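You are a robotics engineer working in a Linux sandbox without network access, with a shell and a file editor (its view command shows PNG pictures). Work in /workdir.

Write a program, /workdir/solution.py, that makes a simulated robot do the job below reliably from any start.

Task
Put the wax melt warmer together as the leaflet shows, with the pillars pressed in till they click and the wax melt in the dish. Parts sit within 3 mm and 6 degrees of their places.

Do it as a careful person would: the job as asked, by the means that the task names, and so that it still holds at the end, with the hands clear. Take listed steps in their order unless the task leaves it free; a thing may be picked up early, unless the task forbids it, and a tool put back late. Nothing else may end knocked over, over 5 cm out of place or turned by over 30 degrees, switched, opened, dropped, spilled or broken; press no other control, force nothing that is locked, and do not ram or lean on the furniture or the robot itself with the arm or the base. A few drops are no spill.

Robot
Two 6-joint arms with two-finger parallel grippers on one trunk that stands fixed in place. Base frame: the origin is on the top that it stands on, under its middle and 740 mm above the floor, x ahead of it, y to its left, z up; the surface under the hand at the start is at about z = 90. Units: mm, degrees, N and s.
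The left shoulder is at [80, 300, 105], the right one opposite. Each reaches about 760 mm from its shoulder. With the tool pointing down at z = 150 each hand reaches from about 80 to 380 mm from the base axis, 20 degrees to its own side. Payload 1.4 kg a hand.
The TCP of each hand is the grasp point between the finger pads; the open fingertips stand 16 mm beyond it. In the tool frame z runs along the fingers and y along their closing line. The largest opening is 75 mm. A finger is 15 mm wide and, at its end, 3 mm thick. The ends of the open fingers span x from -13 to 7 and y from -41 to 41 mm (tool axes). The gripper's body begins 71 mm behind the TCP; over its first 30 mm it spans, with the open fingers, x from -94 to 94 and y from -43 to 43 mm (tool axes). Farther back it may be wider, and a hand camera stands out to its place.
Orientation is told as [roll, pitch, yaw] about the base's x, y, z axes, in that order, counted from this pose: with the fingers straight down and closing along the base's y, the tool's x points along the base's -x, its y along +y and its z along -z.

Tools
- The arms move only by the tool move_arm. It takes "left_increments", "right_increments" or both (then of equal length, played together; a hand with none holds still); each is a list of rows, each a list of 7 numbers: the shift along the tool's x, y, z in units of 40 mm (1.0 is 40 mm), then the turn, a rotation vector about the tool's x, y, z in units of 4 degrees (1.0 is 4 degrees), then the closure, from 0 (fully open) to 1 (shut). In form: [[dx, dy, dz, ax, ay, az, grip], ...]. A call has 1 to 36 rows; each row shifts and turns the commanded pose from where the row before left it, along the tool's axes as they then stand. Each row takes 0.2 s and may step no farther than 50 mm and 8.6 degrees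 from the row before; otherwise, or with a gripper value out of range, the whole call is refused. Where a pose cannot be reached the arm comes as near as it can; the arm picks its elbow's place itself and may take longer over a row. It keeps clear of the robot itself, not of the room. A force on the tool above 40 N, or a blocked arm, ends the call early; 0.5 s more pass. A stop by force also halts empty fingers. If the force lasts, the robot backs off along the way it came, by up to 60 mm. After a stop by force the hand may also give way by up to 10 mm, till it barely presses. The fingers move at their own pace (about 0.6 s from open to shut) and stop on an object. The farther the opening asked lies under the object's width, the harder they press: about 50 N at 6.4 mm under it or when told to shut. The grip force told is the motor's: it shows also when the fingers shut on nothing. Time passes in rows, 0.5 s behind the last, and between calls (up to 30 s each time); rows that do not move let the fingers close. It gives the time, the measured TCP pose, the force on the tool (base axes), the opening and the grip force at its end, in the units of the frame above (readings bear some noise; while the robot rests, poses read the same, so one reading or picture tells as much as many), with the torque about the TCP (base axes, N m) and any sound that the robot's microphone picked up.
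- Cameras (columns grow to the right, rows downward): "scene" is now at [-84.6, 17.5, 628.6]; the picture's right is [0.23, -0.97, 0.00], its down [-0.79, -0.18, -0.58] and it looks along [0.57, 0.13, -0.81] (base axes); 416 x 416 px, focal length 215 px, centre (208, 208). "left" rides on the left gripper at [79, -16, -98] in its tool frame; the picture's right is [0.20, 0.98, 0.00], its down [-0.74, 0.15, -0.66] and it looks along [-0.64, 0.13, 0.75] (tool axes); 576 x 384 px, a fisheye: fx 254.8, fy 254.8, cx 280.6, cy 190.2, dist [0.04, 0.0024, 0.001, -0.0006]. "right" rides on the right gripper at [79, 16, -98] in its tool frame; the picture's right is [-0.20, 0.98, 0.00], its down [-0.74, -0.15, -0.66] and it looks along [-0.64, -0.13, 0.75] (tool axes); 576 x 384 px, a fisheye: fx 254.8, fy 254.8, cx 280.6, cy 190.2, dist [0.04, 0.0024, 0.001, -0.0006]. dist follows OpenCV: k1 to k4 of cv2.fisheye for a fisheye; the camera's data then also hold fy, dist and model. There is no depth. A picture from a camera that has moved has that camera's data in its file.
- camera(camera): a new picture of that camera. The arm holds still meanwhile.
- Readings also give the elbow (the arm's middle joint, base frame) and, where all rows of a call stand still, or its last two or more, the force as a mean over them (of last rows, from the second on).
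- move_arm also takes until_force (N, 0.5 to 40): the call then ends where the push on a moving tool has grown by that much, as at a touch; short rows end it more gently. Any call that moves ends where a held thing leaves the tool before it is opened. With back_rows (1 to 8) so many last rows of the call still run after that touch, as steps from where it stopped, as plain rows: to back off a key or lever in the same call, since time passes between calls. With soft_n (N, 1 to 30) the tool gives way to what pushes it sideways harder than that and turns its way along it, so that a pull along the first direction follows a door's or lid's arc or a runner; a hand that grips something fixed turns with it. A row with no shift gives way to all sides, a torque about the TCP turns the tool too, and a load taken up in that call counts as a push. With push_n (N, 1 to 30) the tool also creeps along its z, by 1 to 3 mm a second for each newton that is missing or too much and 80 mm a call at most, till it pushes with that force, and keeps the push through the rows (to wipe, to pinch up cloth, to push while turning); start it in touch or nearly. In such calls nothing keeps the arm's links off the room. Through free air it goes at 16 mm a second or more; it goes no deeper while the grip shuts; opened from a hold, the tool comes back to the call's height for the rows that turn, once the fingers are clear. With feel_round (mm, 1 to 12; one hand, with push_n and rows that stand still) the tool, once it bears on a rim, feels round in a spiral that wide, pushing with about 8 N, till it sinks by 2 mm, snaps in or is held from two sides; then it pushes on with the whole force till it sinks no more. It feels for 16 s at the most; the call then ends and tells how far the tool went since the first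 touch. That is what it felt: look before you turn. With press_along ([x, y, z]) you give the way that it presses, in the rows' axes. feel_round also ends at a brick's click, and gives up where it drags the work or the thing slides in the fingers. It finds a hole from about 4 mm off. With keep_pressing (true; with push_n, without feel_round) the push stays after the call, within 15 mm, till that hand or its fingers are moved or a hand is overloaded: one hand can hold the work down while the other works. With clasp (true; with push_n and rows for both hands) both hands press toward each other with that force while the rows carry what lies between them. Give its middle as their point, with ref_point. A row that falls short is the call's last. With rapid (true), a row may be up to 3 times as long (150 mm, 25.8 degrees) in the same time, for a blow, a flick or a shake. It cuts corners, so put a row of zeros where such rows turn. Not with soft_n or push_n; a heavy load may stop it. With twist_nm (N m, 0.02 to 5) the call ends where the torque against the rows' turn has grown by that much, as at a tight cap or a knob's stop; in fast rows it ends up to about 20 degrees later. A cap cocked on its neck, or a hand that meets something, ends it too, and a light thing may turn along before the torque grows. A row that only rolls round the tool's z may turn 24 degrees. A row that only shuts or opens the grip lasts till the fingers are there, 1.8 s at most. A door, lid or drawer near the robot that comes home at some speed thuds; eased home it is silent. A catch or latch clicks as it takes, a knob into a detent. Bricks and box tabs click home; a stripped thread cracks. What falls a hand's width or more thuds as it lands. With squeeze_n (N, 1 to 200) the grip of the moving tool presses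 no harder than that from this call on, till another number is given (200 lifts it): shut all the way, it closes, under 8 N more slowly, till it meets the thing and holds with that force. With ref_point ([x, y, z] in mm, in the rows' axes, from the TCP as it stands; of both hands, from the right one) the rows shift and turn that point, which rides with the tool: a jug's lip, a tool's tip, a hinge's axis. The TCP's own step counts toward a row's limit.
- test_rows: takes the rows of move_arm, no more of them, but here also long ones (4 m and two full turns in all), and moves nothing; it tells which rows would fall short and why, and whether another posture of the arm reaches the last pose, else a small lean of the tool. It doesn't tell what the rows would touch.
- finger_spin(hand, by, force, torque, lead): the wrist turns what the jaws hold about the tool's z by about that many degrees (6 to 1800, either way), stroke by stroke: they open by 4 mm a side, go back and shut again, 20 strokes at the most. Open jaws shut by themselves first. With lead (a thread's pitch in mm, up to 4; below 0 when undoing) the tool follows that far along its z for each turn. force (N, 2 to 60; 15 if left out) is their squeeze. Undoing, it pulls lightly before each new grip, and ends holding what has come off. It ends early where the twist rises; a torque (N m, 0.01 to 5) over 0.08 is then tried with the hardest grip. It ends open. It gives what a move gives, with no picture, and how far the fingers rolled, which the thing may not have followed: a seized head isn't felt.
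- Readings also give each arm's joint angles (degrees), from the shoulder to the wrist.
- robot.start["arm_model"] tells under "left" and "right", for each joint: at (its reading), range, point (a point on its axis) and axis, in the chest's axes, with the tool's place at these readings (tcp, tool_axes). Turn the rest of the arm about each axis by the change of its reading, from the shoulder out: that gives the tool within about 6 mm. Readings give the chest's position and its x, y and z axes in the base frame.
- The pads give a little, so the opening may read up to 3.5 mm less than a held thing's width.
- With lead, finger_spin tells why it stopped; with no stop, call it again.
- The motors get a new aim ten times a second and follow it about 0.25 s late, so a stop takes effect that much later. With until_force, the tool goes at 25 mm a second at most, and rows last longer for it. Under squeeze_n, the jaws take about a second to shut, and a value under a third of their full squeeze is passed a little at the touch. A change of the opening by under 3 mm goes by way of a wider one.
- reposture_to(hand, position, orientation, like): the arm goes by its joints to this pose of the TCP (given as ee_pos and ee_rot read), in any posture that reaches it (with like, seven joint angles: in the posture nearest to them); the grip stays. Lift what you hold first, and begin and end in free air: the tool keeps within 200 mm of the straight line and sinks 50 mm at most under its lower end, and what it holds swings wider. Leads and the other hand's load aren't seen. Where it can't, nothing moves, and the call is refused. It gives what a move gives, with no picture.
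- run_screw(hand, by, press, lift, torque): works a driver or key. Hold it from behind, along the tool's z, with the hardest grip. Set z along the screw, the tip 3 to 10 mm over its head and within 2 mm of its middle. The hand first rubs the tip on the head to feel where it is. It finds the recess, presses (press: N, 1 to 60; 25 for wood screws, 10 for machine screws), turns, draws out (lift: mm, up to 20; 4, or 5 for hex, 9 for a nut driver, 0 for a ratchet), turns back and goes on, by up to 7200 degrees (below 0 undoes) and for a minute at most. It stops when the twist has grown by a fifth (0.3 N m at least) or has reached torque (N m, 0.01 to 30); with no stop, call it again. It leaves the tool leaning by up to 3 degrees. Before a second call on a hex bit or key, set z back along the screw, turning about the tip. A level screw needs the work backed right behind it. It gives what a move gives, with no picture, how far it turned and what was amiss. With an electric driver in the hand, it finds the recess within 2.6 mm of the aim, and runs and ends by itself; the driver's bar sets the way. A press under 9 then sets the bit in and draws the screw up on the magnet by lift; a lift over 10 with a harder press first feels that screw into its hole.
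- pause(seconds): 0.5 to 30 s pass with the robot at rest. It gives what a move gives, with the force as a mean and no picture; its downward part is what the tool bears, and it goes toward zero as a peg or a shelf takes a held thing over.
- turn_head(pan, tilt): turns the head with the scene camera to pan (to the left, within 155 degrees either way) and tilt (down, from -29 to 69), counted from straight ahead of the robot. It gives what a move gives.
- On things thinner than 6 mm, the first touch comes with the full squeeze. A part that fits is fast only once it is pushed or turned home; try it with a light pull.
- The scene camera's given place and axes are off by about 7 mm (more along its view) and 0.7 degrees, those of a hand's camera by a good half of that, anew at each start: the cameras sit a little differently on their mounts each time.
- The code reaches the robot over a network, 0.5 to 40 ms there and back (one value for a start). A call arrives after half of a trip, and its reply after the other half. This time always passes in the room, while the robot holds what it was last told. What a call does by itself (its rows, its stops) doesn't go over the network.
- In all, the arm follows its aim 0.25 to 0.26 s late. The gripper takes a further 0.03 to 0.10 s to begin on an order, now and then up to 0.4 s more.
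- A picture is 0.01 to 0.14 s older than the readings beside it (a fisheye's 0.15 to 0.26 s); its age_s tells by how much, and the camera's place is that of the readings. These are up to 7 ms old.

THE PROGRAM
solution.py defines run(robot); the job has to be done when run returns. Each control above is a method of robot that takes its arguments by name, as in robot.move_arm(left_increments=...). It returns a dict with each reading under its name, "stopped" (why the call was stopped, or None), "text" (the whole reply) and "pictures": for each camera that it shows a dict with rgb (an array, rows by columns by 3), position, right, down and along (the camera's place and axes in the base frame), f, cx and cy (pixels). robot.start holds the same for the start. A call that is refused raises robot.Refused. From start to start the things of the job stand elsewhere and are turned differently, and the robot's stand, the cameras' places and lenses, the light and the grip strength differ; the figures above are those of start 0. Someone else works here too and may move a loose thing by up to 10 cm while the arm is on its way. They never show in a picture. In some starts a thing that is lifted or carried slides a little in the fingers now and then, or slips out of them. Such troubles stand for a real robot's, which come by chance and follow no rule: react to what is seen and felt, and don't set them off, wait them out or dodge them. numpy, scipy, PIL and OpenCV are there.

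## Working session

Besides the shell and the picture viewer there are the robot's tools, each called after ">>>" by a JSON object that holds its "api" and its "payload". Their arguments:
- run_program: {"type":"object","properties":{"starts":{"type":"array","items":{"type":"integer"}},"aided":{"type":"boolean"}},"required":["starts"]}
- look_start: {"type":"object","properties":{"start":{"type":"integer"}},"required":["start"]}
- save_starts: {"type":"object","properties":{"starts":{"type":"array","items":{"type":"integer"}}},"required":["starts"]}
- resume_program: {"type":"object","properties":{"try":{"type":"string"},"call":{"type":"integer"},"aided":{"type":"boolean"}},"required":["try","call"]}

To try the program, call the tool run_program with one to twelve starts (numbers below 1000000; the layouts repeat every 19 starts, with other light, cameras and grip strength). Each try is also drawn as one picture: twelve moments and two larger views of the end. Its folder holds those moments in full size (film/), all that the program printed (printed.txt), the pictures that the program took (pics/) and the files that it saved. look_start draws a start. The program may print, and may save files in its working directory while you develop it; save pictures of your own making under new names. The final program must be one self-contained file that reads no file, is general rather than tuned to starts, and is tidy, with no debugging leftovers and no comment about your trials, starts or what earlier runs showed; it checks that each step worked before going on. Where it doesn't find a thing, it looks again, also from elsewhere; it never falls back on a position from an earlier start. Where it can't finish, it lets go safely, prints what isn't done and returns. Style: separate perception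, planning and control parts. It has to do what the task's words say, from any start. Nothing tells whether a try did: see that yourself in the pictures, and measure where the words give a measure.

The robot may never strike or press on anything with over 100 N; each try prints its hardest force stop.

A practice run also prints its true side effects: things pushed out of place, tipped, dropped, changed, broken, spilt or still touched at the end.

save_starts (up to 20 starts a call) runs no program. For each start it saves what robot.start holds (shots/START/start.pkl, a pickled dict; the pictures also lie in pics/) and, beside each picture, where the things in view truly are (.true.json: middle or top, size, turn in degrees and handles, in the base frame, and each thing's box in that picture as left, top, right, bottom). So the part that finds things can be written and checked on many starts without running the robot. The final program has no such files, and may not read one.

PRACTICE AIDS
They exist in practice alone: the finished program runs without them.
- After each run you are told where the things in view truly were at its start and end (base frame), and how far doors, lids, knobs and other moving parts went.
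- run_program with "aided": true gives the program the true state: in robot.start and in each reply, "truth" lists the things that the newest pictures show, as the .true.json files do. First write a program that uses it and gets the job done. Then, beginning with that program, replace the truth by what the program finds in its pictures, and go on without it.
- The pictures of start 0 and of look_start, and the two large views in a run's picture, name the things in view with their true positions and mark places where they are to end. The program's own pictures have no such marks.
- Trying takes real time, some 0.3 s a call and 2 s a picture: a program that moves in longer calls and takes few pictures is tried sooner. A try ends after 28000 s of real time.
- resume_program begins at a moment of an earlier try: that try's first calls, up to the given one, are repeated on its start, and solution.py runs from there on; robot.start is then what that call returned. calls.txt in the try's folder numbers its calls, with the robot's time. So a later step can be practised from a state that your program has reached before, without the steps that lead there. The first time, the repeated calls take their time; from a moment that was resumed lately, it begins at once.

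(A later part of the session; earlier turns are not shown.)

```bash
cd /workdir && cat dev/trace.py && cat dev/inject2.py
```

```text
# ---------------- development tracing (not part of the final program) ----------------
import pickle, traceback, time, sys
np.set_printoptions(precision=2, suppress=True, linewidth=220)
class Trace:
    out=None; calls=[]; npic=0; fits=[]; view=None
def say(*a): print(*a,file=Trace.out,flush=True)
class Recorder:
    def __init__(s,robot):
        s._r=robot;s.start=robot.start;s.Refused=robot.Refused;Trace.calls.append(('start',{},s._slim(robot.start)))
    def _slim(s,r):
        r=dict(r)
        if r.get('pictures'):
            r['pictures']={k:dict(v,rgb=cv2.imencode('.png',np.asarray(v['rgb']))[1]) for k,v in r['pictures'].items()}
        return r
    def __getattr__(s,name):
        def call(**kw):
            r=getattr(s._r,name)(**kw);Trace.calls.append((name,kw,s._slim(r)));n=len(Trace.calls)-1
            if name=='camera': say(f"#{n} picture {kw['camera']}");Trace.truth=r.get('truth')
            elif name=='pause' and 'heard' in r: say(f"#{n} pause",r['heard'])
            elif name!='pause':
                h='left' if 'left_increments' in kw else 'right'
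                extra={k:v for k,v in r.items() if k not in s.start and k!='taken' and 'stopped' not in k and 'allow' not in k and 'mean' not in k}
                say(f"#{n} {name} {h} n={len(kw.get(h+'_increments',[]))} t={r.get('time_s')}",{k:v for k,v in kw.items() if 'increments' not in k} or '',r.get(h+'_ee_pos'),'F',r.get(h+'_force'),'w',r.get(h+'_gripper_width'),r.get(h+'_gripper_force'),(r['stopped'] or '')[:95],extra or '')
            return r
        return call
_fit=Fit.__init__
def _fit_init(s,view,*a,**k):
    _fit(s,view,*a,**k);Trace.last=s
Fit.__init__=_fit_init
def _note(view,name,ok):
    f=Trace.last
    if f is None: return 'no fit'
    if hasattr(f,'rows'): Trace.fits.append((view.number,name,ok,view.project(apply(f.pose,f.rows[:,:3])).astype(np.float32),f.matched))
    return f"{'ok ' if ok else 'BAD'} sh {f.share:.2f} n {f.count} sur {f.surprise:.1f}"
_view=View.__init__
def _view_init(s,p): _view(s,p);s.number=len(Trace.calls)-1
View.__init__=_view_init
def _wrap(cls,name,report):
    old=getattr(cls,name)
    def new(s,*a,**k):
        Trace.last=None;r=old(s,*a,**k);report(s,r,*a,**k);return r
    setattr(cls,name,new)
def _p(T): return f"{T[:3,3]} yaw {bearing(T[:2,0]):.1f} tilt {tilt_of(T):.1f}"
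_wrap(World,'sight',lambda s,r,view,thing,guess=None: say(f"    sight #{view.number} {thing.shape.name}",_note(view,thing.shape.name,r is not None),(_q(thing.shape,thing.pose) if thing.tumbled else _p(thing.pose)) if r else ''))
def _held(s,view,load):
    g0=load.gripped
    if not hasattr(load,'first'): load.first=g0
    r=_sh(s,view,load);Trace.last=r or Trace.last
    Trace.held.append((view.number,load.shape.name,inverse(view.camera.mount)@load.pose,view.camera.mount,g0,view.pose,[(x.normals,x.offsets) for x in view.fingers]))
    say(f"    held {load.shape.name} {'SLIP' if load.gripped is not g0 else ''}",_note(view,'held',r is not None),step_between(np.eye(4),load.pose@inverse(load.first)));return r
_sh=World.sight_held;World.sight_held=_held
_wrap(World,'sight',lambda s,r,view,thing,guess=None: Trace.seen.append((view.number,thing.shape.name,inverse(view.pose)@thing.pose,None,None,view.pose,[(x.normals,x.offsets) for x in view.blockers],len(thing.members))) if r else None)
_wrap(Assembler,'offset',lambda s,r,*a: say("    offset",np.array(r)))
_wrap(World,'sight_member',lambda s,r,view,m: say(f"    member {m.shape.name}",_note(view,'member',r is not None),step_between(m.pose,r) if r is not None else ''))
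_wrap(World,'search',lambda s,r,views,shape,**k: say(f"    search {shape.name}",[(round(m,2),p[:2,3].round().tolist()) for m,p in r]))
_wrap(Dispatcher,'next_move',lambda s,r,*a: say("    move",(r[0],r[1].place[:3,3].round(),r[2].place[:3,3].round()) if r else None))
_wrap(Assembler,'hover',lambda s,r,*a: say("    how",r and np.round(r)))
_wrap(Dispatcher,'shove',lambda s,r,*a: say('    STROKE',r and (r[0],r[1][:3,3].round(),r[2][:3,3].round(),round(180-tilt_of(r[1])))))
_wrap(Planner,'_detour',lambda s,r,*a: say("    DETOUR",r and len(r)))
def _enter(name):
    old=getattr(Assembler,name)
    def new(s,*a,**k):
        say(f"== {name}",*[getattr(x,'side',None) or getattr(x,'name',None) or getattr(getattr(x,'shape',None),'name','') for x in a]);return old(s,*a,**k)
    setattr(Assembler,name,new)
for _n in ('take','put','survey','withdraw','hunt','lay_down','lose','shove'): _enter(_n)
def _q(sh,T): return f"mid {apply(T,sh.middle).round(1)} axis {T[:3,2]}"
_wrap(Hunt,'best',lambda s,r,c,reach: say(f"    HUNT {s.shape.name} reach {reach} at {c.round()}: {r[0]:.2f}",_q(s.shape,r[1]) if r[1] is not None else ''))
_wrap(Hunt,'_shake',lambda s,r,w,v,rest: r[0]>0.15 and say(f"      guess{'R' if rest else ' '} #{v.number} {_q(s.shape,w)} -> {r[0]:.2f} {_q(s.shape,r[1])}"))
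_nm=Assembler.next_move
def _next(s): say('== fit_part',s.steps_left()[0].name);return _nm(s)
Assembler.next_move=_next
_trouble=Trouble.__init__
def _trouble_init(s,*a): say('!! TROUBLE',*a);_trouble(s,*a)
Trouble.__init__=_trouble_init
_ainit=Assembler.__init__
def _a_init(s,robot): _ainit(s,robot);Trace.job=s
Assembler.__init__=_a_init
_run=run
def run(robot):
    Trace.out=open('dev.txt','w');Trace.calls=[];Trace.fits=[];Trace.held=[];Trace.seen=[];t0=time.process_time()
    try: _run(Recorder(robot))
    except Exception:
        say(traceback.format_exc());print(traceback.format_exc().strip().split('\n')[-1][-150:])
    for a in Trace.job.arms.values(): say('model',a.side,a.model.values)
    say('cpu',time.process_time()-t0)
    ids={};cal=Trace.job.world.calibration
    S=[(getattr(st.camera,'side','scene'),st.joints,st.told_pose,None if spot is None else ids.setdefault(spot,len(ids)),None if spot is None else spot.pose,p,step,cov) for st,spot,p,step,cov in cal.sightings]
    pickle.dump(dict(S=S,mount={s:a.model.told_mount for s,a in Trace.job.arms.items()},values={s:a.model.values for s,a in Trace.job.arms.items()},seen=Trace.seen,snaps=Trace.snaps,calls=Trace.calls,fits=Trace.fits,held=Trace.held),open('log.pkl','wb'))


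# ---------------- development only: sets parts down against the base ----------------
import zlib
DROP=DROP_SHAPES;Assembler.MOST_TROUBLES=4+4*len(DROP)
_put0=Assembler.put
def _bad_put(s,arm,seat):
    if not hasattr(s,'rng'):
        s.rng=np.random.default_rng(zlib.crc32(np.asarray(s.link.start['pictures']['scene']['rgb']).tobytes())+SALT)
        s.due={sh:(int(s.rng.integers(3)) if sh is PILLAR else 0) for sh in DROP}
    sh=seat.shape
    if not(sh in s.due and STEPS.count(sh)-s.steps_left().count(sh)==s.due[sh]): return _put0(s,arm,seat)
    del s.due[sh];W=s.world;stand=W.things[BASE];best=None
    for _ in range(60):
        a=s.rng.uniform(0,360);p=stand.pose[:3,3]*(1,1,0)+direction(a)*(BASE.radius+sh.radius+3)
        t=Thing(sh,pose(p),tumbled=True)
        if gaps_to(W.solids()+FIXED_SOLIDS,apply(t.pose,sh.points())).min()<1: continue
        W.add(t);ok=any(np.isfinite(s.dispatcher.transfer(m,t,None)[0]) for m in s.dispatcher.models.values());W.remove(t)
        if ok and sh is not PILLAR: continue
        tool=s.dispatcher.setting(arm.model,arm.load.pose,seat)[0]
        for h in np.arange(5,130,10.):
            g=shifted(tool,p+(0,0,h)-seat.place[:3,3])
            if arm.model.reaches(g,2.0) and s.planner(arm).room(g,True)>2 and s.planner(arm).route(arm.pose,g):
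                if best is None or h<best[0]: best=(h,g,a)
                break
    if best is None: say('INJECT none');return _put0(s,arm,seat)
    s.travel(arm,best[1]);load,arm.load=arm.load,None;arm.closure=1-min((arm.opening+8)/75,1)
    say('INJECT',sh.name,best[0],round(best[2]),apply(arm.pose@load.pose,sh.middle))
    arm._send([np.zeros(6)]);arm.settle();arm.lift(25.0);arm.load=load;arm.closure=1.0;arm._send([np.zeros(6)]*2)
Assembler.put=_bad_put
_lk=Assembler.look
def _look(s,arm=None):
    v=_lk(s,arm)
    for t in getattr(Trace,'truth',None) or []:
        for sh in s.losses:
            if t['name'].startswith(sh.name) and (sh is not PILLAR or t.get('size',[0,0,0])[2]<90 or abs(t['centre'][2]-60)>3) and str(t['centre'])!=getattr(s,'told',{}).get(t['name']):
                s.told=dict(getattr(s,'told',{}),**{t['name']:str(t['centre'])});say('    TRUTH',{k:v for k,v in t.items() if k not in('box','handles')})
    return v
Assembler.look=_look
```

```bash
cd /workdir && cat src/e_world.py
```

```text
# ======================================================================================
# Perception: what stands where
# ======================================================================================

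class Thing:
    """A part or a piece of furniture. If it stands on a holder, its pose is told in the holder's frame.

    A tumbled part need not stand upright, nor on the table.
    """

    def __init__(self, shape, where, holder=None, tumbled=False):
        self.shape, self.pose, self.holder, self.tumbled = shape, where, holder, tumbled
        self.members, self.spot, self.seated = [], None, False

    @property
    def place(self):
        return self.holder.pose @ self.pose if self.holder else self.pose

    @property
    def middle(self):
        return apply(self.place, self.shape.middle)

    def solids(self, without=None):
        return [part.shape.solid().placed(part.place) for part in [self] + self.members if part is not without]

    def edges(self, eye):
        """The edges of it and its members, in its frame, without those that they hide from each other."""
        parts = [(self.shape, np.eye(4))] + [(member.shape, member.pose) for member in self.members]
        solids = [shape.cover().placed(where) for shape, where in parts]
        rows = [self.shape.edges(eye, self.tumbled)]
        rows += [moved_edges(where, shape.in_seat(apply(inverse(where), eye))) for shape, where in parts[1:]]
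        return np.vstack([own[~hidden(eye, own[:, :3], solids[:k] + solids[k + 1:], 1.5)]
                          for k, own in enumerate(rows)])


def unhidden(edges, solids, margin):
    """A function that gives those edges of a shape that no solid hides. Poses and solids are in a camera's frame."""
    def edges_at(where):
        rows = edges(inverse(where)[:3, 3])
        return rows[~hidden(np.zeros(3), apply(where, rows[:, :3]), solids, margin)]
    return edges_at


def levels_under(things, points):
    """The heights at which what falls from these points would land: on the table, or on a thing's floor."""
    levels = np.zeros(len(points))
    for part in [part for thing in things if not thing.tumbled for part in [thing] + thing.members if part.shape.floor]:
        local, level = apply(inverse(part.place), points), part.place[2, 3] + part.shape.floor
        over = part.shape.solid().distance(local * (1.0, 1.0, 0.0) + (0.0, 0.0, part.shape.floor / 2)) < 0.0
        levels[over & (points[:, 2] > level) & (levels < level)] = level
    return levels


def tinted(view, shape, points):
    """Tells at which points the view shows a shape's tint."""
    if shape.tint is None:
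        return np.ones(len(points), bool)
    colours = view.colours(view.pixels(points))
    return colours @ shape.tint[:3] < colours.mean(1) * (shape.tint.sum() - 0.12)


def score_attitudes(view, edges_at, points, attitudes, spacing):
    """Tries edges at points in attitudes, which are poses about a point with x toward the eye.

    Gives for each point the best score, the attitude that has it, and the bearing of the eye.
    """
    to_camera, toward = inverse(view.pose), view.pose[:3, 3] - points
    pixel = np.percentile(np.linalg.norm(toward, axis=1), 30) / view.focal
    blur = float(np.clip(np.round(1.2 * spacing / pixel) / 2, 0.6, 4.0))
    bearings = np.degrees(np.arctan2(toward[:, 1], toward[:, 0]))
    facing = to_camera[:3, :3] @ Rotation.from_euler("z", bearings[:, None], degrees=True).as_matrix()
    typical_eye = np.array([np.median(np.hypot(toward[:, 0], toward[:, 1])), 0.0, np.median(toward[:, 2])])
    scores = []
    for attitude in attitudes:
        rows = edges_at(apply(inverse(attitude), typical_eye))
        rows = moved_edges(attitude, rows[::len(rows) // 45 + 1])
        scores.append(edge_scores(view, rows, facing, apply(to_camera, points), blur))
    return np.max(scores, 0), np.argmax(scores, 0), bearings


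def score_places(view, shape, centres):
    """How well a shape fits the view when it stands at each of centres, and its best yaw there."""
    scores, yaws = np.zeros(len(centres)), np.zeros(len(centres))
    tried = tinted(view, shape, centres + (0, 0, shape.height))
    if tried.any():
        attitudes = [upright(0, 0, 0, angle) for angle in shape.turns]
        scores[tried], best, bearings = score_attitudes(view, shape.outline, centres[tried], attitudes,
                                                        max(shape.spacing, shape.lever / 25.0))
        yaws[tried] = bearings + np.take(shape.turns, best)
    if shape is not LEAFLET:
        likely = scores > 0.1
        around = direction(np.arange(0.0, 360.0, 22.5)) * (shape.radius + 10.0) + shape.middle
        scores[likely] *= np.minimum(view.bare(view.pixels(centres[likely, None] + around)).mean(1) / 0.75, 1.0)
    return scores, yaws


class Hunt:
    """Searches some views for a part that may lie anyhow: each view makes guesses, and all of them judge.

    The part rests on something level, or leans on something, or is caught off the table by other parts.
    """

    GUESSES, SHAKES, FARTHEST, LEAST_MERIT, SURE_MERIT = 2, 500, 480.0, 0.25, 0.42

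    def __init__(self, views, shape, things):
        self.views, self.shape, self.things = views, shape, things
        self.solids = [solid for thing in things for solid in thing.solids()]
        self.catchers = [solid for thing in things if thing.shape not in (LEAFLET, SILL) for solid in thing.solids()]
        self.spacing = float(np.clip(shape.radius / 6.0, 3.5, 7.0))

    def best(self, centre, reach):
        """The merit and the pose of the best find near a point."""
        grid = square_grid(reach, self.spacing) + (centre[0], centre[1], 0.0)
        grid = grid[within_reach(grid) & (np.linalg.norm((grid - centre)[:, :2], axis=1) < reach)]
        finds = []
        for resting in (True, False):
            trials = [self._trial(grid, tilt, resting) for tilt in self.shape.tilts if tilt % 90 == 0 or not resting]
            shaken = [(self._shake(guess, view, resting), view) for view in self.views for guess in self._guesses(view, trials)]
            for find, view in sorted(shaken, key=lambda entry: -entry[0][0])[:1]:
                middle = apply(find[1], [self.shape.middle])
                standing = upright(*middle[0, :2], *levels_under(self.things, middle))
                others = [find[1] @ self.shape.flip] + [standing, standing @ self.shape.flip] * resting
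                finds += [find] + [self._shake(other, view, resting) for other in others]
        return max(finds, key=lambda find: find[0], default=(0.0, None))

    def _trial(self, grid, tilt, resting):
        """The attitudes of one tilt, and the places where the part's middle may then be."""
        shape, size = self.shape, max(self.shape.radius, self.shape.height / 2)
        swing = max(shape.radius, shape.height) / 2 * np.sin(np.radians(tilt))
        count = int(np.pi * swing / self.spacing * (2.0 if swing < 30.0 else 1.0)) + 1
        attitudes = [pose(rotation=turn(2, 360.0 * k / count) @ turn(1, tilt)) @ pose(-shape.middle) for k in range(count)]
        floor = -shape.lowest(attitudes[0])
        heights = np.arange(floor + 20.0 * (tilt % 90 == 0), 150.0, 30.0)
        middles = np.vstack([grid + (0, 0, height) for height in heights])
        if resting:
            middles = np.c_[grid[:, :2], floor + levels_under(self.things, grid + (0, 0, 200.0))]
        gaps = gaps_to(self.solids, middles)
        propped = np.where(middles[:, 2] > floor + 1.0, gaps_to(self.catchers, middles), gaps) < 0.8 * size
        return attitudes, middles[(gaps > 0.0) & (resting | propped)]

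    def _guesses(self, view, trials):
        eye, around, tried = view.pose[:3, 3], self.solids + view.blockers_placed(), []
        for attitudes, middles in trials:
            middles = middles[view.shows(view.pixels(middles)) & (np.linalg.norm(middles - eye, axis=1) < self.FARTHEST)]
            middles = middles[tinted(view, self.shape, middles) & view.busy(middles, self.shape.radius + 5.0)]
            middles = middles[~hidden(eye, middles, around, 0.0)]
            if len(middles):
                scores, best, bearings = score_attitudes(view, lambda eye: self.shape.edges(eye, True), middles,
                                                         attitudes, self.spacing)
                tried += [(scores[k], middles[k], upright(*middles[k], bearings[k]) @ attitudes[best[k]])
                          for k in np.argsort(-scores)[:300] if scores[k] > 0.15]
        for _ in range(self.GUESSES):
            if tried:
                _, middle, where = max(tried, key=lambda guess: guess[0])
                yield where
                aside = np.cross([guess[1] - eye for guess in tried], unit(middle - eye))
                tried = list(itertools.compress(tried, np.linalg.norm(aside, axis=1) > 0.7 * self.shape.radius + 8.0))

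    def _shake(self, where, source, resting):
        """Shakes a pose ever less, on the table or along the line of sight. Gives its merit and where it settles."""
        random, shape, points = np.random.default_rng(0), self.shape, self.shape.points()
        ray = unit(apply(where, shape.middle) - source.pose[:3, 3])
        for size, blur in ((1.0, 2.5), (0.7, 2.0), (0.45, 1.5), (0.25, 1.5), (0.12, 1.5)):
            noise = random.normal(0.0, size, (self.SHAKES, 6))
            if resting:
                shifts, turns = noise[:, :3] * (5.0, 5.0, 0.5), np.outer(noise[:, 3], where[2, :3])
            else:
                shifts, turns = 2.5 * noise[:, :3] + np.outer(18.0 * noise[:, 5], ray), noise[:, 3:]
            turns = Rotation.from_rotvec(turns * (12.0, 12.0, 0.0), degrees=True)
            rotations, middles = where[:3, :3] @ turns.as_matrix(), apply(where, shape.middle) + shifts
            positions = middles - rotations @ shape.middle
            sunk = np.maximum(-2.0 - positions[:, 2] - (rotations[:, 2] @ points.T).min(1), 0.0)
            scores = self._scores(where, rotations, positions, blur) - 0.03 * sunk
            best = np.argsort(scores)[-4:]
            where = pose(middles[best].mean(0), where[:3, :3] @ turns[best].mean().as_matrix()) @ pose(-shape.middle)
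        gap = gaps_to(self.solids, apply(where, points)).min()
        propped = (gap if shape.lowest(where) < 12.0 else gaps_to(self.catchers, apply(where, points)).min()) < 6.0
        return float(scores.max()) * (0.5 if gap < -9.0 else 1.0 if resting else 0.88 if propped else 0.5), where

    def _scores(self, where, rotations, positions, blur):
        """How well poses near a given one meet all views, the nearer ones counting more."""
        total, weights = np.zeros(len(positions)), 0.3
        for view in self.views:
            eye, to_camera = view.pose[:3, 3], inverse(view.pose)
            rows = self.shape.edges(apply(inverse(where), eye), True)
            points = apply(where, rows[:, :3])
            shown = view.shows(view.pixels(points)) & ~hidden(eye, points, self.solids + view.blockers_placed(), 1.5)
            if shown.sum() >= 10:
                weight, rows = shown.mean() * min(250.0 / np.linalg.norm(where[:3, 3] - eye), 1.0) ** 2, rows[shown]
                total += weight * edge_scores(view, rows[::len(rows) // 50 + 1], to_camera[:3, :3] @ rotations,
                                              apply(to_camera, positions), blur)
                weights += weight
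        return total / weights


def within_reach(points):
    """Tells which points of the table lie before the robot and could be reached by an arm."""
    reach = np.min([np.linalg.norm(points[:, :2] - shoulder(side)[:2], axis=1) for side in SIDES], 0)
    return (reach > 70.0) & (reach < 680.0) & (points[:, 0] > 20.0) & (np.hypot(points[:, 0], points[:, 1]) > 70.0)


class World:
    """Keeps the things, finds them in views and learns the robot's errors from each sighting."""

    GOOD_SHARE, SURE_SHARE, GOOD_COUNT, MOST_SURPRISE = 0.55, 0.78, 16, 5.0

    def __init__(self, cameras):
        self.things, self.calibration = {}, Calibration(cameras)

    def solids(self, without=None):
        return [solid for thing in self.things.values() for solid in thing.solids(without)]

    def add(self, part):
        if part.holder:
            part.holder.members.append(part)
        else:
            self.things[part.shape] = part

    def remove(self, part):
        if part.holder:
            part.holder.members.remove(part)
        else:
            del self.things[part.shape]

    def parts(self, shape):
        return [part for thing in self.things.values() for part in [thing] + thing.members if part.shape is shape]

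    def place(self, view):
        view.pose = view.camera.place(view)[0]

    def sight_fingers(self, view, opening):
        """Learns from the open fingers in a view how the camera sits on its hand."""
        expected, covariance = self.calibration.expect(view, None)
        rows = finger_edges(inverse(expected)[:3, 3], opening)
        places = np.vstack([square_grid(10.0, 1.25) + (0, 0, depth) for depth in range(-15, 16, 3)]) + expected[:3, 3]
        scores = edge_scores(view, rows, np.broadcast_to(expected[:3, :3], (len(places), 3, 3)), places, 2.5)
        fit = Fit(view, lambda where: rows, expected, covariance, pose(places[scores.argmax()], expected[:3, :3]))
        if fit.share < 0.8 or fit.surprise > self.MOST_SURPRISE:
            return False
        self.calibration.add(view, None, fit)
        return True

    def sight_held(self, view, load):
        """Fits a part in the fingers, also if it has slid or turned there. Gives the fit, if any."""
        shape, to_camera, carry = load.shape, inverse(view.camera.mount), adjoint(inverse(load.gripped))
        edges_at = unhidden(shape.edges, view.fingers + [solid.placed(inverse(view.pose)) for solid in self.solids()], 0.5)

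        def fitted(expected, spread):
            return Fit(view, edges_at, expected, (carry * np.square(spread)) @ carry.T,
                       reaches=(3, 3, 2, 2), tolerance=shape.tolerance)

        def merit(fit):
            return fit.share - 0.012 * np.linalg.norm((fit.pose - still.pose)[:3] @ np.r_[shape.middle, 1.0])

        still = fit = fitted(to_camera @ load.gripped, load.spread)
        rows = edges_at(still.pose)
        inside = apply(view.pose @ still.pose, rows[:, :3] - 2.5 * rows[:, 6:9])
        stayed = shape.tint is not None and still.share > 0.4 and tinted(view, shape, inside).mean() > 0.78
        for far in (False, True):
            for guess in self._slips(view, load, edges_at, far):
                other = fitted(guess, load.spread * (1.0 + far))
                clear = other.count > 1.1 * still.count + 2 and other.share > (self.SURE_SHARE if far else 0.62)
                if clear and merit(other) > merit(fit) and self._good(other):
                    fit = other
            if stayed or still.share > self.SURE_SHARE:
                break
        if not self._good(fit):
            return None
        load.pose = view.camera.mount @ fit.pose
        load.gripped = load.gripped if fit is still else load.pose
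        return fit

    @staticmethod
    def _slips(view, load, edges_at, far):
        """The likeliest poses, in the camera's frame, of a part that sank and turned in the fingers a little or far."""
        to_camera, pinch = inverse(view.camera.mount), pose((0.0, 0.0, 10.0))
        down = -(view.pose @ to_camera)[2, :3] * (1.0, 0.0, 1.0)
        steps = np.array(list(itertools.product(np.arange(-3.0, 3.1), np.arange(-3.0, 3.1), np.arange(-14.0, 14.1))))
        sinks = np.arange(0.0, load.shape.height / 4 + 8.0, 7.0) * (-1.0 if load.borne else 1.0)
        tried = []
        for sink, angle in itertools.product(sinks, (0.0, -29.0, 29.0)) if far else itertools.product(sinks[:2], (0.0,)):
            slips = steps + (sink, 0.0, angle)
            slid = np.tile(pinch, (len(slips), 1, 1))
            slid[:, :3, :3] = Rotation.from_euler("y", slips[:, 2:], degrees=True).as_matrix()
            slid[:, :3, 3] += np.outer(slips[:, 0], down) + np.outer(slips[:, 1], np.cross((0, 1, 0), down))
            seen = to_camera @ slid @ inverse(pinch) @ load.gripped
            rows = edges_at(seen[len(seen) // 2])
            if len(rows) >= 20:
                scores = edge_scores(view, rows, seen[:, :3, :3], seen[:, :3, 3], 1.0) - np.abs(slips) @ (0.003, 0.012, 0.003)
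                tried.append((scores.max(), seen[scores.argmax()]))
        return [where for _, where in sorted(tried, key=lambda trial: -trial[0])[:5]]

    def sight_member(self, view, member):
        """Fits one member on its own, just after its holder was sighted. Gives its pose in the holder's frame."""
        to_camera = inverse(view.pose)
        around = [solid.placed(to_camera) for solid in self.solids(without=member)] + view.blockers
        middle = apply(to_camera @ member.place, (0.0, 0.0, member.shape.height - 1.0))
        around = [solid for solid in around if solid.distance(middle) > 0.0 or isinstance(solid, Cup)]
        edges_at, expected = unhidden(member.shape.in_seat, around, 1.5), to_camera @ member.place
        for start, spread in ((expected, (1.0, 1.0, 0.4, 0.4, 0.4, 1.0)),
                              (self._slide(view, edges_at, expected, 10.0), (5.0, 5.0, 1.5, 2.0, 2.0, 2.0))):
            fit = Fit(view, edges_at, expected, np.diag(spread) ** 2, start, tolerance=member.shape.tolerance)
            if self._good(fit):
                return inverse(member.holder.pose) @ view.pose @ fit.pose
        return None

    def _good(self, fit):
        return fit.share >= self.GOOD_SHARE and fit.count >= self.GOOD_COUNT and fit.surprise <= self.MOST_SURPRISE

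    def locate(self, view, thing):
        """Finds a thing in a view, where it was or wherever nearby it has been moved to."""
        if self.sight(view, thing):
            return True
        if thing.tumbled:
            others = [other for other in self.things.values() if other is not thing]
            hunt = Hunt([self.unexplained(view, thing)], thing.shape, others)
            merit, where = hunt.best(thing.middle, 120.0)
            return merit > Hunt.SURE_MERIT and bool(self.sight(view, thing, where))
        return bool(self.discover([view], thing.shape, 2.0, centre=thing.pose[:3, 3], reach=150.0, slack=0.0))

    def hunt(self, views, shape, centre, leniency):
        """Searches the views for a part that may lie anyhow: near a point, and in doubt all over the table."""
        hunt = Hunt([self.unexplained(view) for view in views], shape, list(self.things.values()))
        merit, where = hunt.best(centre, 200.0)
        if merit < Hunt.SURE_MERIT:
            farther, elsewhere = hunt.best(centre, 700.0)
            merit, where = (farther, elsewhere) if farther > merit + 0.06 else (merit, where)
        if merit * leniency >= Hunt.LEAST_MERIT:
            self.add(Thing(shape, where, tumbled=True))

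    def unexplained(self, view, sought=None):
        """A view without the edges of the things whose places are known."""
        self.place(view)
        edges = [moved_edges(thing.pose, self.visible_edges(view, thing)(inverse(view.pose) @ thing.pose))
                 for thing in self.things.values() if thing is not sought]
        return view.without(np.vstack([np.zeros((0, 14))] + edges)[:, :3])

    def sight_landmarks(self, view):
        """Learns from the things at rest in a view where its camera is."""
        for thing in self.things.values():
            if thing.spot and not thing.tumbled and thing.shape is not LEAFLET and view.shows(view.pixels(thing.middle)):
                self.sight(view, thing)
                thing.pose = thing.spot.pose

    def find_sill(self, view):
        """Searches a view for the edge of a window sill that runs aslant near the robot, and takes the nearest."""
        places = np.array([upright(0, 0, 0, angle) @ pose((offset, 0.0, 0.0))
                           for offset in np.arange(360.0, 540.0, 2.0) for angle in np.arange(-60.0, -29.0, 1.5)])
        seen = inverse(view.pose) @ places
        scores = edge_scores(view, SILL.outline(None), seen[:, :3, :3], seen[:, :3, 3], 1.0)
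        if scores.max() > SILL.least_merit:
            self.add(Thing(SILL, places[np.argmax(scores - 0.002 * np.linalg.norm(places[:, :3, 3], axis=1))]))

    def take_stock(self, views, shape, leniency):
        """Finds a shape in views from all round: where it was, near there, or anywhere on the table."""
        views = [view for view in views if shape is not LEAFLET or view.joints is None]
        thing, found = self.things.get(shape), False
        if thing:
            nearest = sorted(views, key=lambda view: np.linalg.norm(view.pose[:3, 3] - thing.pose[:3, 3]))
            found = (sum(self.sight(view, thing) is not None for view in nearest) >= min(len(views) - 1, 2)
                     or self.discover(views, shape, 2.0, centre=thing.pose[:3, 3], reach=150.0, slack=shape.slack))
        if not found:
            self.discover(views, shape, leniency, slack=shape.slack)
        for thing in self.things.values():
            thing.pose = thing.spot.pose if thing.spot else thing.pose

    def discover(self, views, shape, leniency=1.0, **region):
        """Searches the views for a shape and keeps the first find that bears a closer fit."""
        for merit, where in self.search(views, shape, **region):
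            if merit * leniency < shape.least_merit:
                break
            thing = self.things.get(shape) or Thing(shape, where)
            if shape is RACK and shape not in self.things:
                thing.members = [Thing(PILLAR, slot, thing) for slot in RACK.slots]
            yaw = bearing(thing.pose[:2, 0])
            if len(shape.turns) > 1:
                yaw += wrap(bearing(where[:2, 0]) - yaw, shape.period)
            where = upright(where[0, 3], where[1, 3], 0.0, yaw)
            found = False
            for view in sorted(views, key=lambda view: np.linalg.norm(view.pose[:3, 3] - where[:3, 3])):
                found = self.sight(view, thing, None if found else where) is not None or found
            if found:
                self.things[shape], thing.pose = thing, thing.spot.pose if len(views) > 1 else thing.pose
                return thing
        return None

    def search(self, views, shape, centre=(350.0, 50.0, 0.0), reach=560.0, slack=6.0):
        """The likeliest places of a shape on the table, over all views, as scores and poses."""
        grid = square_grid(reach, shape.spacing) + (centre[0], centre[1], 0.0)
        side, grow = int(round(len(grid) ** 0.5)), 2 * int(slack / shape.spacing) + 1
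        others = [solid for thing in self.things.values() if thing.shape is not shape for solid in thing.solids()]
        free = np.flatnonzero(within_reach(grid))
        for solid in others:
            free = free[solid.distance(grid[free] + (0, 0, 4.0)) > -2.0]
        total, count, best, yaws, first, second = np.zeros((6, len(grid)))
        for view in views:
            self.place(view)
            tops = grid[free] + (0, 0, shape.height)
            shown = view.shows(view.pixels(tops))
            seen = free[shown][~hidden(view.pose[:3, 3], tops[shown], others + view.blockers_placed(), 2.0)]
            scores = np.zeros(len(grid))
            scores[seen], turned = score_places(view, shape, grid[seen])
            yaws[seen] = np.where(scores[seen] > best[seen], turned, yaws[seen])
            best = np.maximum(best, scores)
            scores = cv2.dilate(scores.reshape(side, side), np.ones((grow, grow))).ravel()
            first, second = np.maximum(first, scores), np.maximum(second, np.minimum(first, scores))
            total[seen] += scores[seen]
            count[seen] += 1
        merit, found = (total / (count + 0.3) + np.where(count > 1, second, 0.7 * first)) / 2, []
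        while len(found) < 4 and merit.max() > 0.1:
            away = np.linalg.norm(grid - grid[merit.argmax()], axis=1)
            index = np.argmax(np.where(away <= 1.5 * slack + shape.spacing, best, 0.0))
            found.append((float(merit.max()), upright(*grid[index], yaws[index])))
            merit[away < shape.radius + 2 * slack + 10.0] = 0.0
        return found

    def visible_edges(self, view, thing):
        """A function that gives the edges of a thing that the view can show at a pose in its frame."""
        to_camera = inverse(view.pose)
        solids = [solid.placed(to_camera) for other in self.things.values() if other is not thing
                  for solid in other.solids()]
        return unhidden(thing.edges, solids + view.blockers, 2.5)

    def sight(self, view, thing, guess=None):
        """Fits a thing near its last place, or near guess, and notes where it is. Gives the fit, if any."""
        self.place(view)
        shape, edges_at = thing.shape, self.visible_edges(view, thing)
        known, last = (thing.spot, thing.pose) if guess is None else (None, guess)
        expected, covariance = self.calibration.expect(view, known or Spot(shape, last, 4.0, None if thing.tumbled else 0.0))
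        start = self._slide(view, edges_at, expected, np.clip(3 * np.sqrt(covariance[:3, :3].trace()), 6.0, 60.0))
        if start is None:
            return None
        if thing.tumbled:
            start = self._tumble(view, shape, edges_at, start)
        if shape.period:
            start = self._spin(view, thing, edges_at, start)
        level, aloft = 0.0, False
        if thing.tumbled:
            level = levels_under(self.things.values(), apply(last, [shape.middle]))[0] * (shape.lowest(last) > 10.0)
            aloft = shape.lowest(view.pose @ start) > level + 25.0
        spots = [known] * bool(known) + [Spot(shape, view.pose @ start, 40.0, level)] * (not aloft)
        for spot in spots + [Spot(shape, view.pose @ start, 15.0, None)] * thing.tumbled:
            expected, covariance = self.calibration.expect(view, spot)
            fit = Fit(view, edges_at, expected, covariance, start if shape.period else spun_like(start, expected),
                      tolerance=shape.tolerance)
            if self._good(fit):
                self.calibration.add(view, spot, fit)
                self.place(view)
                thing.spot, thing.pose = spot, view.pose @ fit.pose
                return fit
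        return None

    @staticmethod
    def _slide(view, edges_at, where, reach):
        """Slides a pose over the table to where its edges meet the picture best."""
        rows = edges_at(where)
        if len(rows) < 12:
            return None
        pixel = np.linalg.norm(where[:3, 3]) / view.focal
        blur = 1.5 if reach < 15 * pixel else 2.5
        places = where[:3, 3] + square_grid(reach, max(blur * pixel * 0.8, reach / 25)) @ view.pose[:3, :3]
        scores = edge_scores(view, rows[::len(rows) // 120 + 1],
                             np.broadcast_to(where[:3, :3], (len(places), 3, 3)), places, blur)
        return pose(places[scores.argmax()], where[:3, :3])

    @staticmethod
    def _tumble(view, shape, edges_at, where):
        """Lets a pose tilt freely. A pillar, whose ends are alike from afar, is also tried end over end."""
        fits = [Fit(view, edges_at, start, np.diag([8.0, 8.0, 8.0, 10.0, 10.0, 0.1]) ** 2, reaches=(7, 6, 5, 4, 3, 2),
                    tolerance=shape.tolerance) for start in (where, where @ shape.flip)[:1 + (shape is PILLAR)]]
        return max(fits, key=lambda fit: fit.count * (1.7 - 0.7 / max(fit.share, 0.1)) + 3.0 * (fit is fits[0])).pose

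    @staticmethod
    def _spin(view, thing, edges_at, where):
        """Turns a pose to the yaw at which its edges meet the picture best."""
        if thing.shape in (BASE, RING):
            where = Fit(view, edges_at, where, np.diag([5.0, 5.0, 3.0, 1.0, 1.0, 0.1]) ** 2, reaches=(4, 3)).pose
        half = 60.0 if thing.shape in (BASE, RING) else 12.0
        eye = inverse(where)[:3, 3]
        rows = [thing.shape.marks(eye) if half > 12 else thing.shape.edges(eye)]
        rows += [moved_edges(member.pose, member.shape.edges(apply(inverse(member.pose), eye)))
                 for member in thing.members if member.shape is PILLAR]
        angles = np.arange(-half, half, 1.0)
        spins = where[:3, :3] @ Rotation.from_euler("z", angles[:, None], degrees=True).as_matrix()
        scores = edge_scores(view, np.vstack(rows), spins, np.broadcast_to(where[:3, 3], (len(angles), 3)), 1.0)
        spun = pose(where[:3, 3], spins[np.argmax(scores - 0.03 * np.abs(angles) / half)])
        return max((spun, where), key=lambda at: edge_scores(view, edges_at(at), at[None, :3, :3], at[None, :3, 3], 1.0)[0])
```

```bash
cd /workdir && cat src/a_geometry.py src/g_control.py && cat ed.py
```

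```text
"""Assembles the wax melt warmer: tealight, three pillars, ring, dish, wax melt.

Lengths are in mm and angles in degrees; poses are 4x4 matrices. The table top is z = 0.
The file runs from geometry over perception and planning to control and the job itself.
"""
import copy
import itertools
from contextlib import suppress
from dataclasses import dataclass
from types import SimpleNamespace
from typing import NamedTuple

import cv2
import numpy as np
from scipy.linalg import block_diag
from scipy.spatial.transform import Rotation


# ======================================================================================
# Geometry
# ======================================================================================

def pose(position=(0.0, 0.0, 0.0), rotation=None):
    matrix = np.eye(4)
    matrix[:3, 3] = position
    if rotation is not None:
        matrix[:3, :3] = rotation
    return matrix


def turn(axis, angle):
    """Rotation matrix about the x (0), y (1) or z (2) axis."""
    c, s = np.cos(np.radians(angle)), np.sin(np.radians(angle))
    i, j = (axis + 1) % 3, (axis + 2) % 3
    matrix = np.eye(3)
    matrix[i, i], matrix[i, j], matrix[j, i], matrix[j, j] = c, -s, s, c
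    return matrix


def upright(x, y, z=0.0, yaw=0.0):
    return pose((x, y, z), turn(2, yaw))


def inverse(matrix):
    return pose(-matrix[:3, :3].T @ matrix[:3, 3], matrix[:3, :3].T)


def apply(matrix, points):
    return np.asarray(points, float) @ matrix[:3, :3].T + matrix[:3, 3]


def step_pose(step):
    """Pose of a step given as a shift and a rotation vector."""
    return pose(step[:3], cv2.Rodrigues(np.radians(np.asarray(step[3:], float)))[0])


def step_between(start, end):
    """The shift and rotation vector, in the axes of start, that lead to end."""
    change = inverse(start) @ end
    return np.r_[change[:3, 3], Rotation.from_matrix(change[:3, :3]).as_rotvec(degrees=True)]


def adjoint(matrix):
    """Carries small steps from a pose's own axes into the frame that the pose is given in."""
    carry = np.zeros((6, 6))
    carry[:3, :3] = carry[3:, 3:] = matrix[:3, :3]
    carry[:3, 3:] = np.radians(np.cross(matrix[:3, 3], matrix[:3, :3].T).T)
    return carry


def shifted(matrix, shift):
    return pose(matrix[:3, 3] + shift, matrix[:3, :3])


def raised(matrix, height):
    return shifted(matrix, (0.0, 0.0, height))


def backed(tool, distance):
    return shifted(tool, -distance * tool[:3, 2])


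def unit(vectors):
    vectors = np.asarray(vectors, float)
    return vectors / (np.linalg.norm(vectors, axis=-1, keepdims=True) + 1e-12)


def bearing(vector):
    return float(np.degrees(np.arctan2(vector[1], vector[0])))


def direction(angle):
    angle = np.radians(angle)
    return np.stack([np.cos(angle), np.sin(angle), np.zeros_like(angle)], -1)


def wrap(angle, period=360.0):
    return (angle + period / 2) % period - period / 2


def square_grid(reach, spacing):
    line = np.arange(-int(reach / spacing), int(reach / spacing) + 1) * spacing
    return np.stack(np.meshgrid(line, line, 0.0), -1).reshape(-1, 3)


def tilt_of(matrix):
    return float(np.degrees(np.arccos(np.clip(matrix[2, 2], -1, 1))))


def is_lying(matrix):
    return 45.0 < tilt_of(matrix) < 135.0


def spun_like(matrix, other):
    """A pose turned about its own z axis to lie as near as it can to another one."""
    change = matrix[:3, :3].T @ other[:3, :3]
    return matrix @ upright(0, 0, 0, bearing((change[0, 0] + change[1, 1], change[1, 0] - change[0, 1])))


def squaring(line, normal):
    """The least rotation that makes a line square to a normal."""
    return step_pose(np.r_[0, 0, 0, unit(np.cross(normal, line)) * np.degrees(np.arcsin(np.clip(line @ normal, -1, 1)))])[:3, :3]


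class Solid:
    """A convex body, bounded by planes: a point is inside where normal . point <= offset."""

    def __init__(self, normals, offsets):
        length = np.linalg.norm(np.asarray(normals, float), axis=1)
        self.normals = np.asarray(normals, float) / length[:, None]
        self.offsets = np.asarray(offsets, float) / length

    @classmethod
    def box(cls, low, high):
        return cls(np.r_[np.eye(3), -np.eye(3)], np.r_[high, np.negative(low)])

    @classmethod
    def cylinder(cls, radius, bottom, top):
        sides = 20 if radius > 20 else 10
        normals = np.r_[direction(np.arange(sides) * 360.0 / sides), [[0, 0, 1], [0, 0, -1]]]
        return cls(normals, np.r_[np.full(sides, radius), top, -bottom])

    def placed(self, where):
        normals = self.normals @ where[:3, :3].T
        return Solid(normals, self.offsets + normals @ where[:3, 3])

    def distance(self, points):
        """A lower bound of the points' distance from the body, negative inside it."""
        return (points @ self.normals.T - self.offsets).max(-1)

    def hides(self, eye, points, margin):
        """Tells for each point whether its line of sight passes through the grown body."""
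        room = self.offsets + margin - self.normals @ eye
        rate = (points - eye) @ self.normals.T
        crossing = room / np.where(np.abs(rate) < 1e-9, 1e-9, rate)
        enters = np.where(rate <= -1e-9, crossing, 0.0).max(-1)
        leaves = np.where(rate > -1e-9, crossing, 1.0).min(-1)
        return np.maximum(enters, 0.0) < np.minimum(leaves, 1.0)


class Cup(Solid):
    """A body with a round hollow of some depth, whose mouth lies in the xy plane of a pose."""

    def __init__(self, body, mouth, radius, depth):
        super().__init__(body.normals, body.offsets)
        self.mouth, self.radius, self.depth = mouth, radius, depth

    def placed(self, where):
        return Cup(super().placed(where), where @ self.mouth, self.radius, self.depth)

    def distance(self, points):
        local = apply(inverse(self.mouth), points)
        hollow = np.minimum(self.radius - np.hypot(local[..., 0], local[..., 1]), local[..., 2] + self.depth)
        return np.maximum(super().distance(points), hollow)

    def hides(self, eye, points, margin):
        near, far = apply(inverse(self.mouth), eye), apply(inverse(self.mouth), points)
        crossing = near + (far - near) * (near[2] / (near[2] - far[:, 2:] + 1e-9))
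        through = np.maximum(np.hypot(crossing[:, 0], crossing[:, 1]), np.hypot(far[:, 0], far[:, 1])) < self.radius - margin
        return super().hides(eye, points, margin) & ~(through & (far[:, 2] > -self.depth - 2.0))


def gaps_to(solids, points):
    return np.min([solid.distance(points) for solid in solids] + [np.full(len(points), np.inf)], 0)


def hidden(eye, points, solids, margin):
    result = np.zeros(len(points), bool)
    for solid in solids:
        result |= solid.hides(eye, points, margin)
    return result


# ======================================================================================
# The arms: kinematics and the shape of a hand
# ======================================================================================

SIDES = {"left": 1.0, "right": -1.0}
POINTING_DOWN = np.diag([-1.0, 1.0, -1.0])
UPPER_ARM, FOREARM, WRIST_LINK = 264.0, (245.0, 60.0), 74.0
WRIST_TO_TCP = np.array([44.0, 0.0, 166.3])
JOINT_LOW = np.array([-140.0, -82.0, 26.0, -84.0, 10.0, -112.0])
JOINT_HIGH = np.array([165.0, 112.0, 170.0, 85.0, 170.0, 112.0])
FULL_OPENING = 75.0


def shoulder(side):
    """Where the arm's first, upright axis passes the height of its second one."""
    return np.array([60.0, 300.0 * SIDES[side], 105.0])


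def arm_chain(side, joints):
    """The tool's pose, and a point and the direction of each joint's axis."""
    sign = SIDES[side]
    links = ((2, -sign, 0, (20, 0, 0)), (1, 1, 0, (0, 0, UPPER_ARM)),
             (1, 1, 90, (FOREARM[0], 0, FOREARM[1])), (1, 1, 90, (0, 0, -WRIST_LINK)),
             (0, sign, 90, (0, 0, 0)), (2, sign, 0, (0, 0, 0)))
    point, rotation, points, axes = shoulder(side), np.eye(3), [], []
    for angle, (axis, sense, zero, link) in zip(joints, links):
        points.append(point)
        axes.append(sense * rotation[:, axis])
        rotation = rotation @ turn(axis, sense * (angle - zero))
        point = point + rotation @ link
    rotation = rotation @ POINTING_DOWN
    return pose(point + rotation @ WRIST_TO_TCP, rotation), np.array(points), np.array(axes)


def forward(side, joints):
    return arm_chain(side, joints)[0]


def joints_for(side, tool):
    """The elbow-up joint angles for a tool pose; a pose too far away gives a straight elbow."""
    sign = SIDES[side]
    wrist = tool[:3, 3] - tool[:3, :3] @ WRIST_TO_TCP - shoulder(side)
    azimuth = bearing(wrist)
    local = turn(2, -azimuth) @ tool[:3, :3] @ POINTING_DOWN
    lean = np.arctan2(local[0, 2], local[2, 2])
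    swing = np.degrees(np.arcsin(np.clip(-local[1, 2], -1, 1)))
    roll = np.degrees(np.arctan2(local[1, 0], local[1, 1]))
    out = np.hypot(wrist[0], wrist[1]) - 20.0 + WRIST_LINK * np.sin(lean)
    up = wrist[2] + WRIST_LINK * np.cos(lean)
    fore = np.hypot(*FOREARM)
    bend = np.arccos(np.clip((out ** 2 + up ** 2 - UPPER_ARM ** 2 - fore ** 2)
                             / (2 * UPPER_ARM * fore), -1, 1))
    rise = np.arctan2(up, out) + np.arctan2(fore * np.sin(bend), UPPER_ARM + fore * np.cos(bend))
    second = 90.0 - np.degrees(rise)
    third = np.degrees(bend + np.arctan2(FOREARM[1], FOREARM[0]))
    fourth = np.degrees(lean) + 180.0 - second - third
    return np.array([-sign * azimuth, second, third, fourth, 90.0 + sign * swing, sign * roll])


def hand_rotation(heading, pitch):
    """Fingers down, closing on a level line, and tipped by pitch toward heading."""
    return turn(2, heading) @ turn(1, -pitch) @ POINTING_DOWN


def hand_solids(opening):
    """The two fingers and the gripper's body, in the tool frame."""
    solids = [Solid.box((-94, -66, -260), (14, 66, -60))]
    for sign in (-1, 1):
        finger = Solid([(0, -sign, 0), (1, 0, 0.04), (0, 0, 1), (0, 0, -1), (-1, 0, 0.81), (0, sign, 0.3)],
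                       [0.0, 8.0, 16.5, 70.0, 17.5, 7.2])
        solids.append(finger.placed(pose((0, sign * opening / 2, 0))))
    return solids


def link_solids(side, joints):
    """The upper arm, the forearm and the wrist, in the base frame."""
    points = arm_chain(side, joints)[1]
    across = direction(90.0 - SIDES[side] * joints[0])
    solids = []
    for start, end, half in ((points[1], points[2], 42.0), (points[2], points[3], 55.0), (points[3], points[4], 40.0)):
        along = unit(end - start)
        link = Solid.box((-20.0, -half, -half), (np.linalg.norm(end - start) + half, half, half))
        solids.append(link.placed(pose(start, np.c_[along, across, np.cross(along, across)])))
    return solids


FIXED_SOLIDS = [Solid.cylinder(55.0, 0.0, 60.0), Solid.cylinder(30.0, 0.0, 250.0)] + [
    solid.placed(upright(*shoulder(side)[:2])) for side in SIDES
    for solid in (Solid.cylinder(55.0, 0.0, 140.0), Solid.box((-43.0, -107.0, 0.0), (43.0, 107.0, 25.0)))]


# ======================================================================================
# Control: one arm, moved in true poses
# ======================================================================================

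class Trouble(Exception):
    """A step did not work out."""


class Link:
    """The line to the robot. It counts the clicks that the microphone picks up."""

    def __init__(self, robot):
        self.robot, self.start, self.clicks = robot, robot.start, 0

    def call(self, name, **arguments):
        try:
            reply = getattr(self.robot, name)(**arguments)
        except self.robot.Refused as refusal:
            raise Trouble(f"the robot refused a call: {refusal}") from refusal
        self.clicks += any(sound in reply.get("heard", "") for sound in ("snap", "click"))
        return reply


class Load:
    """A part in the fingers. Its poses are told in the tool frame: as it was gripped, and as last seen."""

    def __init__(self, shape, gripped, width):
        self.shape, self.gripped, self.pose, self.width = shape, gripped, gripped, width
        self.borne, self.tries = False, 0
        self.spread = np.array((0.8, 1.2, 0.6, 2.0, 1.5, 2.0) if shape is RING else (0.6, 0.25, 0.6, 0.5, 1.0, 0.5))


class Arm:
    MOST_ROWS = 36
    WIND_UP = np.array([0.8, 0.0, 0.0, 0.0, 0.9, 0.9])

    def __init__(self, link, side, losses):
        """In losses it notes, by shape, where a part has slipped out of its fingers."""
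        self.link, self.side, self.losses, self.load = link, side, losses, None
        self._note(link.start)
        self.closure, self.aim = 0.0, self.told
        self.model = ArmModel(side, inverse(self.told) @ View(link.start["pictures"][side]).told_pose)

    def _note(self, reply):
        rotation = Rotation.from_euler("xyz", reply[self.side + "_ee_rot"], degrees=True).as_matrix()
        self.told = pose(reply[self.side + "_ee_pos"], rotation @ POINTING_DOWN)
        self.opening = reply[self.side + "_gripper_width"]
        if self.load and self.opening < self.load.width - 4.0:
            lost, self.load = self.load, None
            self.losses[lost.shape] = apply(self.pose @ lost.pose, lost.shape.middle)
            raise Trouble(f"the {lost.shape.name} slipped out of the fingers")

    @property
    def joints(self):
        return joints_for(self.side, self.told)

    @property
    def pose(self):
        return self.model.tool(self.joints)

    def solids(self):
        return link_solids(self.side, self.joints) + [solid.placed(self.pose) for solid in hand_solids(self.opening)]

    def settle(self):
        self._note(self.link.call("pause", seconds=0.5))

    def _send(self, steps, **options):
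        """Sends steps as rows. Gives the reason if they were not all made."""
        rows = [[*map(float, np.r_[step[:3] / 40.0, step[3:] / 4.0]), float(self.closure)] for step in steps]
        for first in range(0, len(rows), self.MOST_ROWS):
            reply = self.link.call("move_arm", **{self.side + "_increments": rows[first:first + self.MOST_ROWS]}, **options)
            self._note(reply)
            if any("out of reach" in key for key in reply):
                return "out of reach"
            if reply["stopped"]:
                return reply["stopped"]
        return None

    def follow(self, path, pace=30.0, **options):
        """Goes through true poses, at most pace mm a row. Tells whether a force that was asked for stopped it."""
        steps, last = [], self.told
        for goal in path:
            goal = forward(self.side, self.model.joints(goal))
            whole = step_between(last, goal)
            count = int(max(np.linalg.norm(whole[:3]) / pace, np.linalg.norm(whole[3:]) / 7.0)) + 1
            marks = [last @ step_pose(whole * k / count) for k in range(count + 1)]
            steps += [step_between(start, end) for start, end in zip(marks, marks[1:])]
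            last = goal
        reason = self._send(steps, **options)
        self.aim = self.told if reason else last
        if reason == "out of reach":
            if np.linalg.norm(step_between(self.told, last)) > 4.0:
                self.model.refused.append(path[-1])
                raise Trouble(f"the {self.side} arm does not get there")
        elif reason and "until_force" not in options:
            raise Trouble(f"the {self.side} arm was stopped: {reason}")
        return reason not in (None, "out of reach")

    def edge_to(self, goal):
        """Comes down to goal with every joint arriving from the same side, so that its friction repeats."""
        self.follow([self.model.tool(self.model.joints(raised(goal, 6.0)) + self.WIND_UP), goal], pace=6.5)

    def lower(self, goal, force):
        """Takes the load slowly to goal or till it meets that force, and then stops pressing."""
        self.load.borne = True
        self.follow([goal], pace=3.0, until_force=force)
        lead = step_between(self.aim, self.told)
        if np.linalg.norm(lead[:3]) > 1.8:
            self._send([lead])

    def lift(self, height):
        if self.load:
            self.load.borne = False
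        self.follow([raised(self.pose, height)], pace=6.0)

    def open_to(self, opening):
        self.load, self.closure = None, float(np.clip(1.0 - opening / FULL_OPENING, 0.0, 1.0))
        self._send([np.zeros(6)])

    def shut(self, squeeze):
        self.closure = 1.0
        self._send([np.zeros(6)] * 2, squeeze_n=squeeze)
def sub(f,a,b):
    f='/workdir/'+f;s=open(f).read()
    assert s.count(a)==1,(f,a,s.count(a))
    open(f,'w').write(s.replace(a,b))
def between(f,a,b,new):
    f='/workdir/'+f;s=open(f).read()
    assert s.count(a)==1,(f,a,s.count(a))
    i=s.index(a);j=s.index(b,i) if b else len(s)
    open(f,'w').write(s[:i]+new+s[j:])
```

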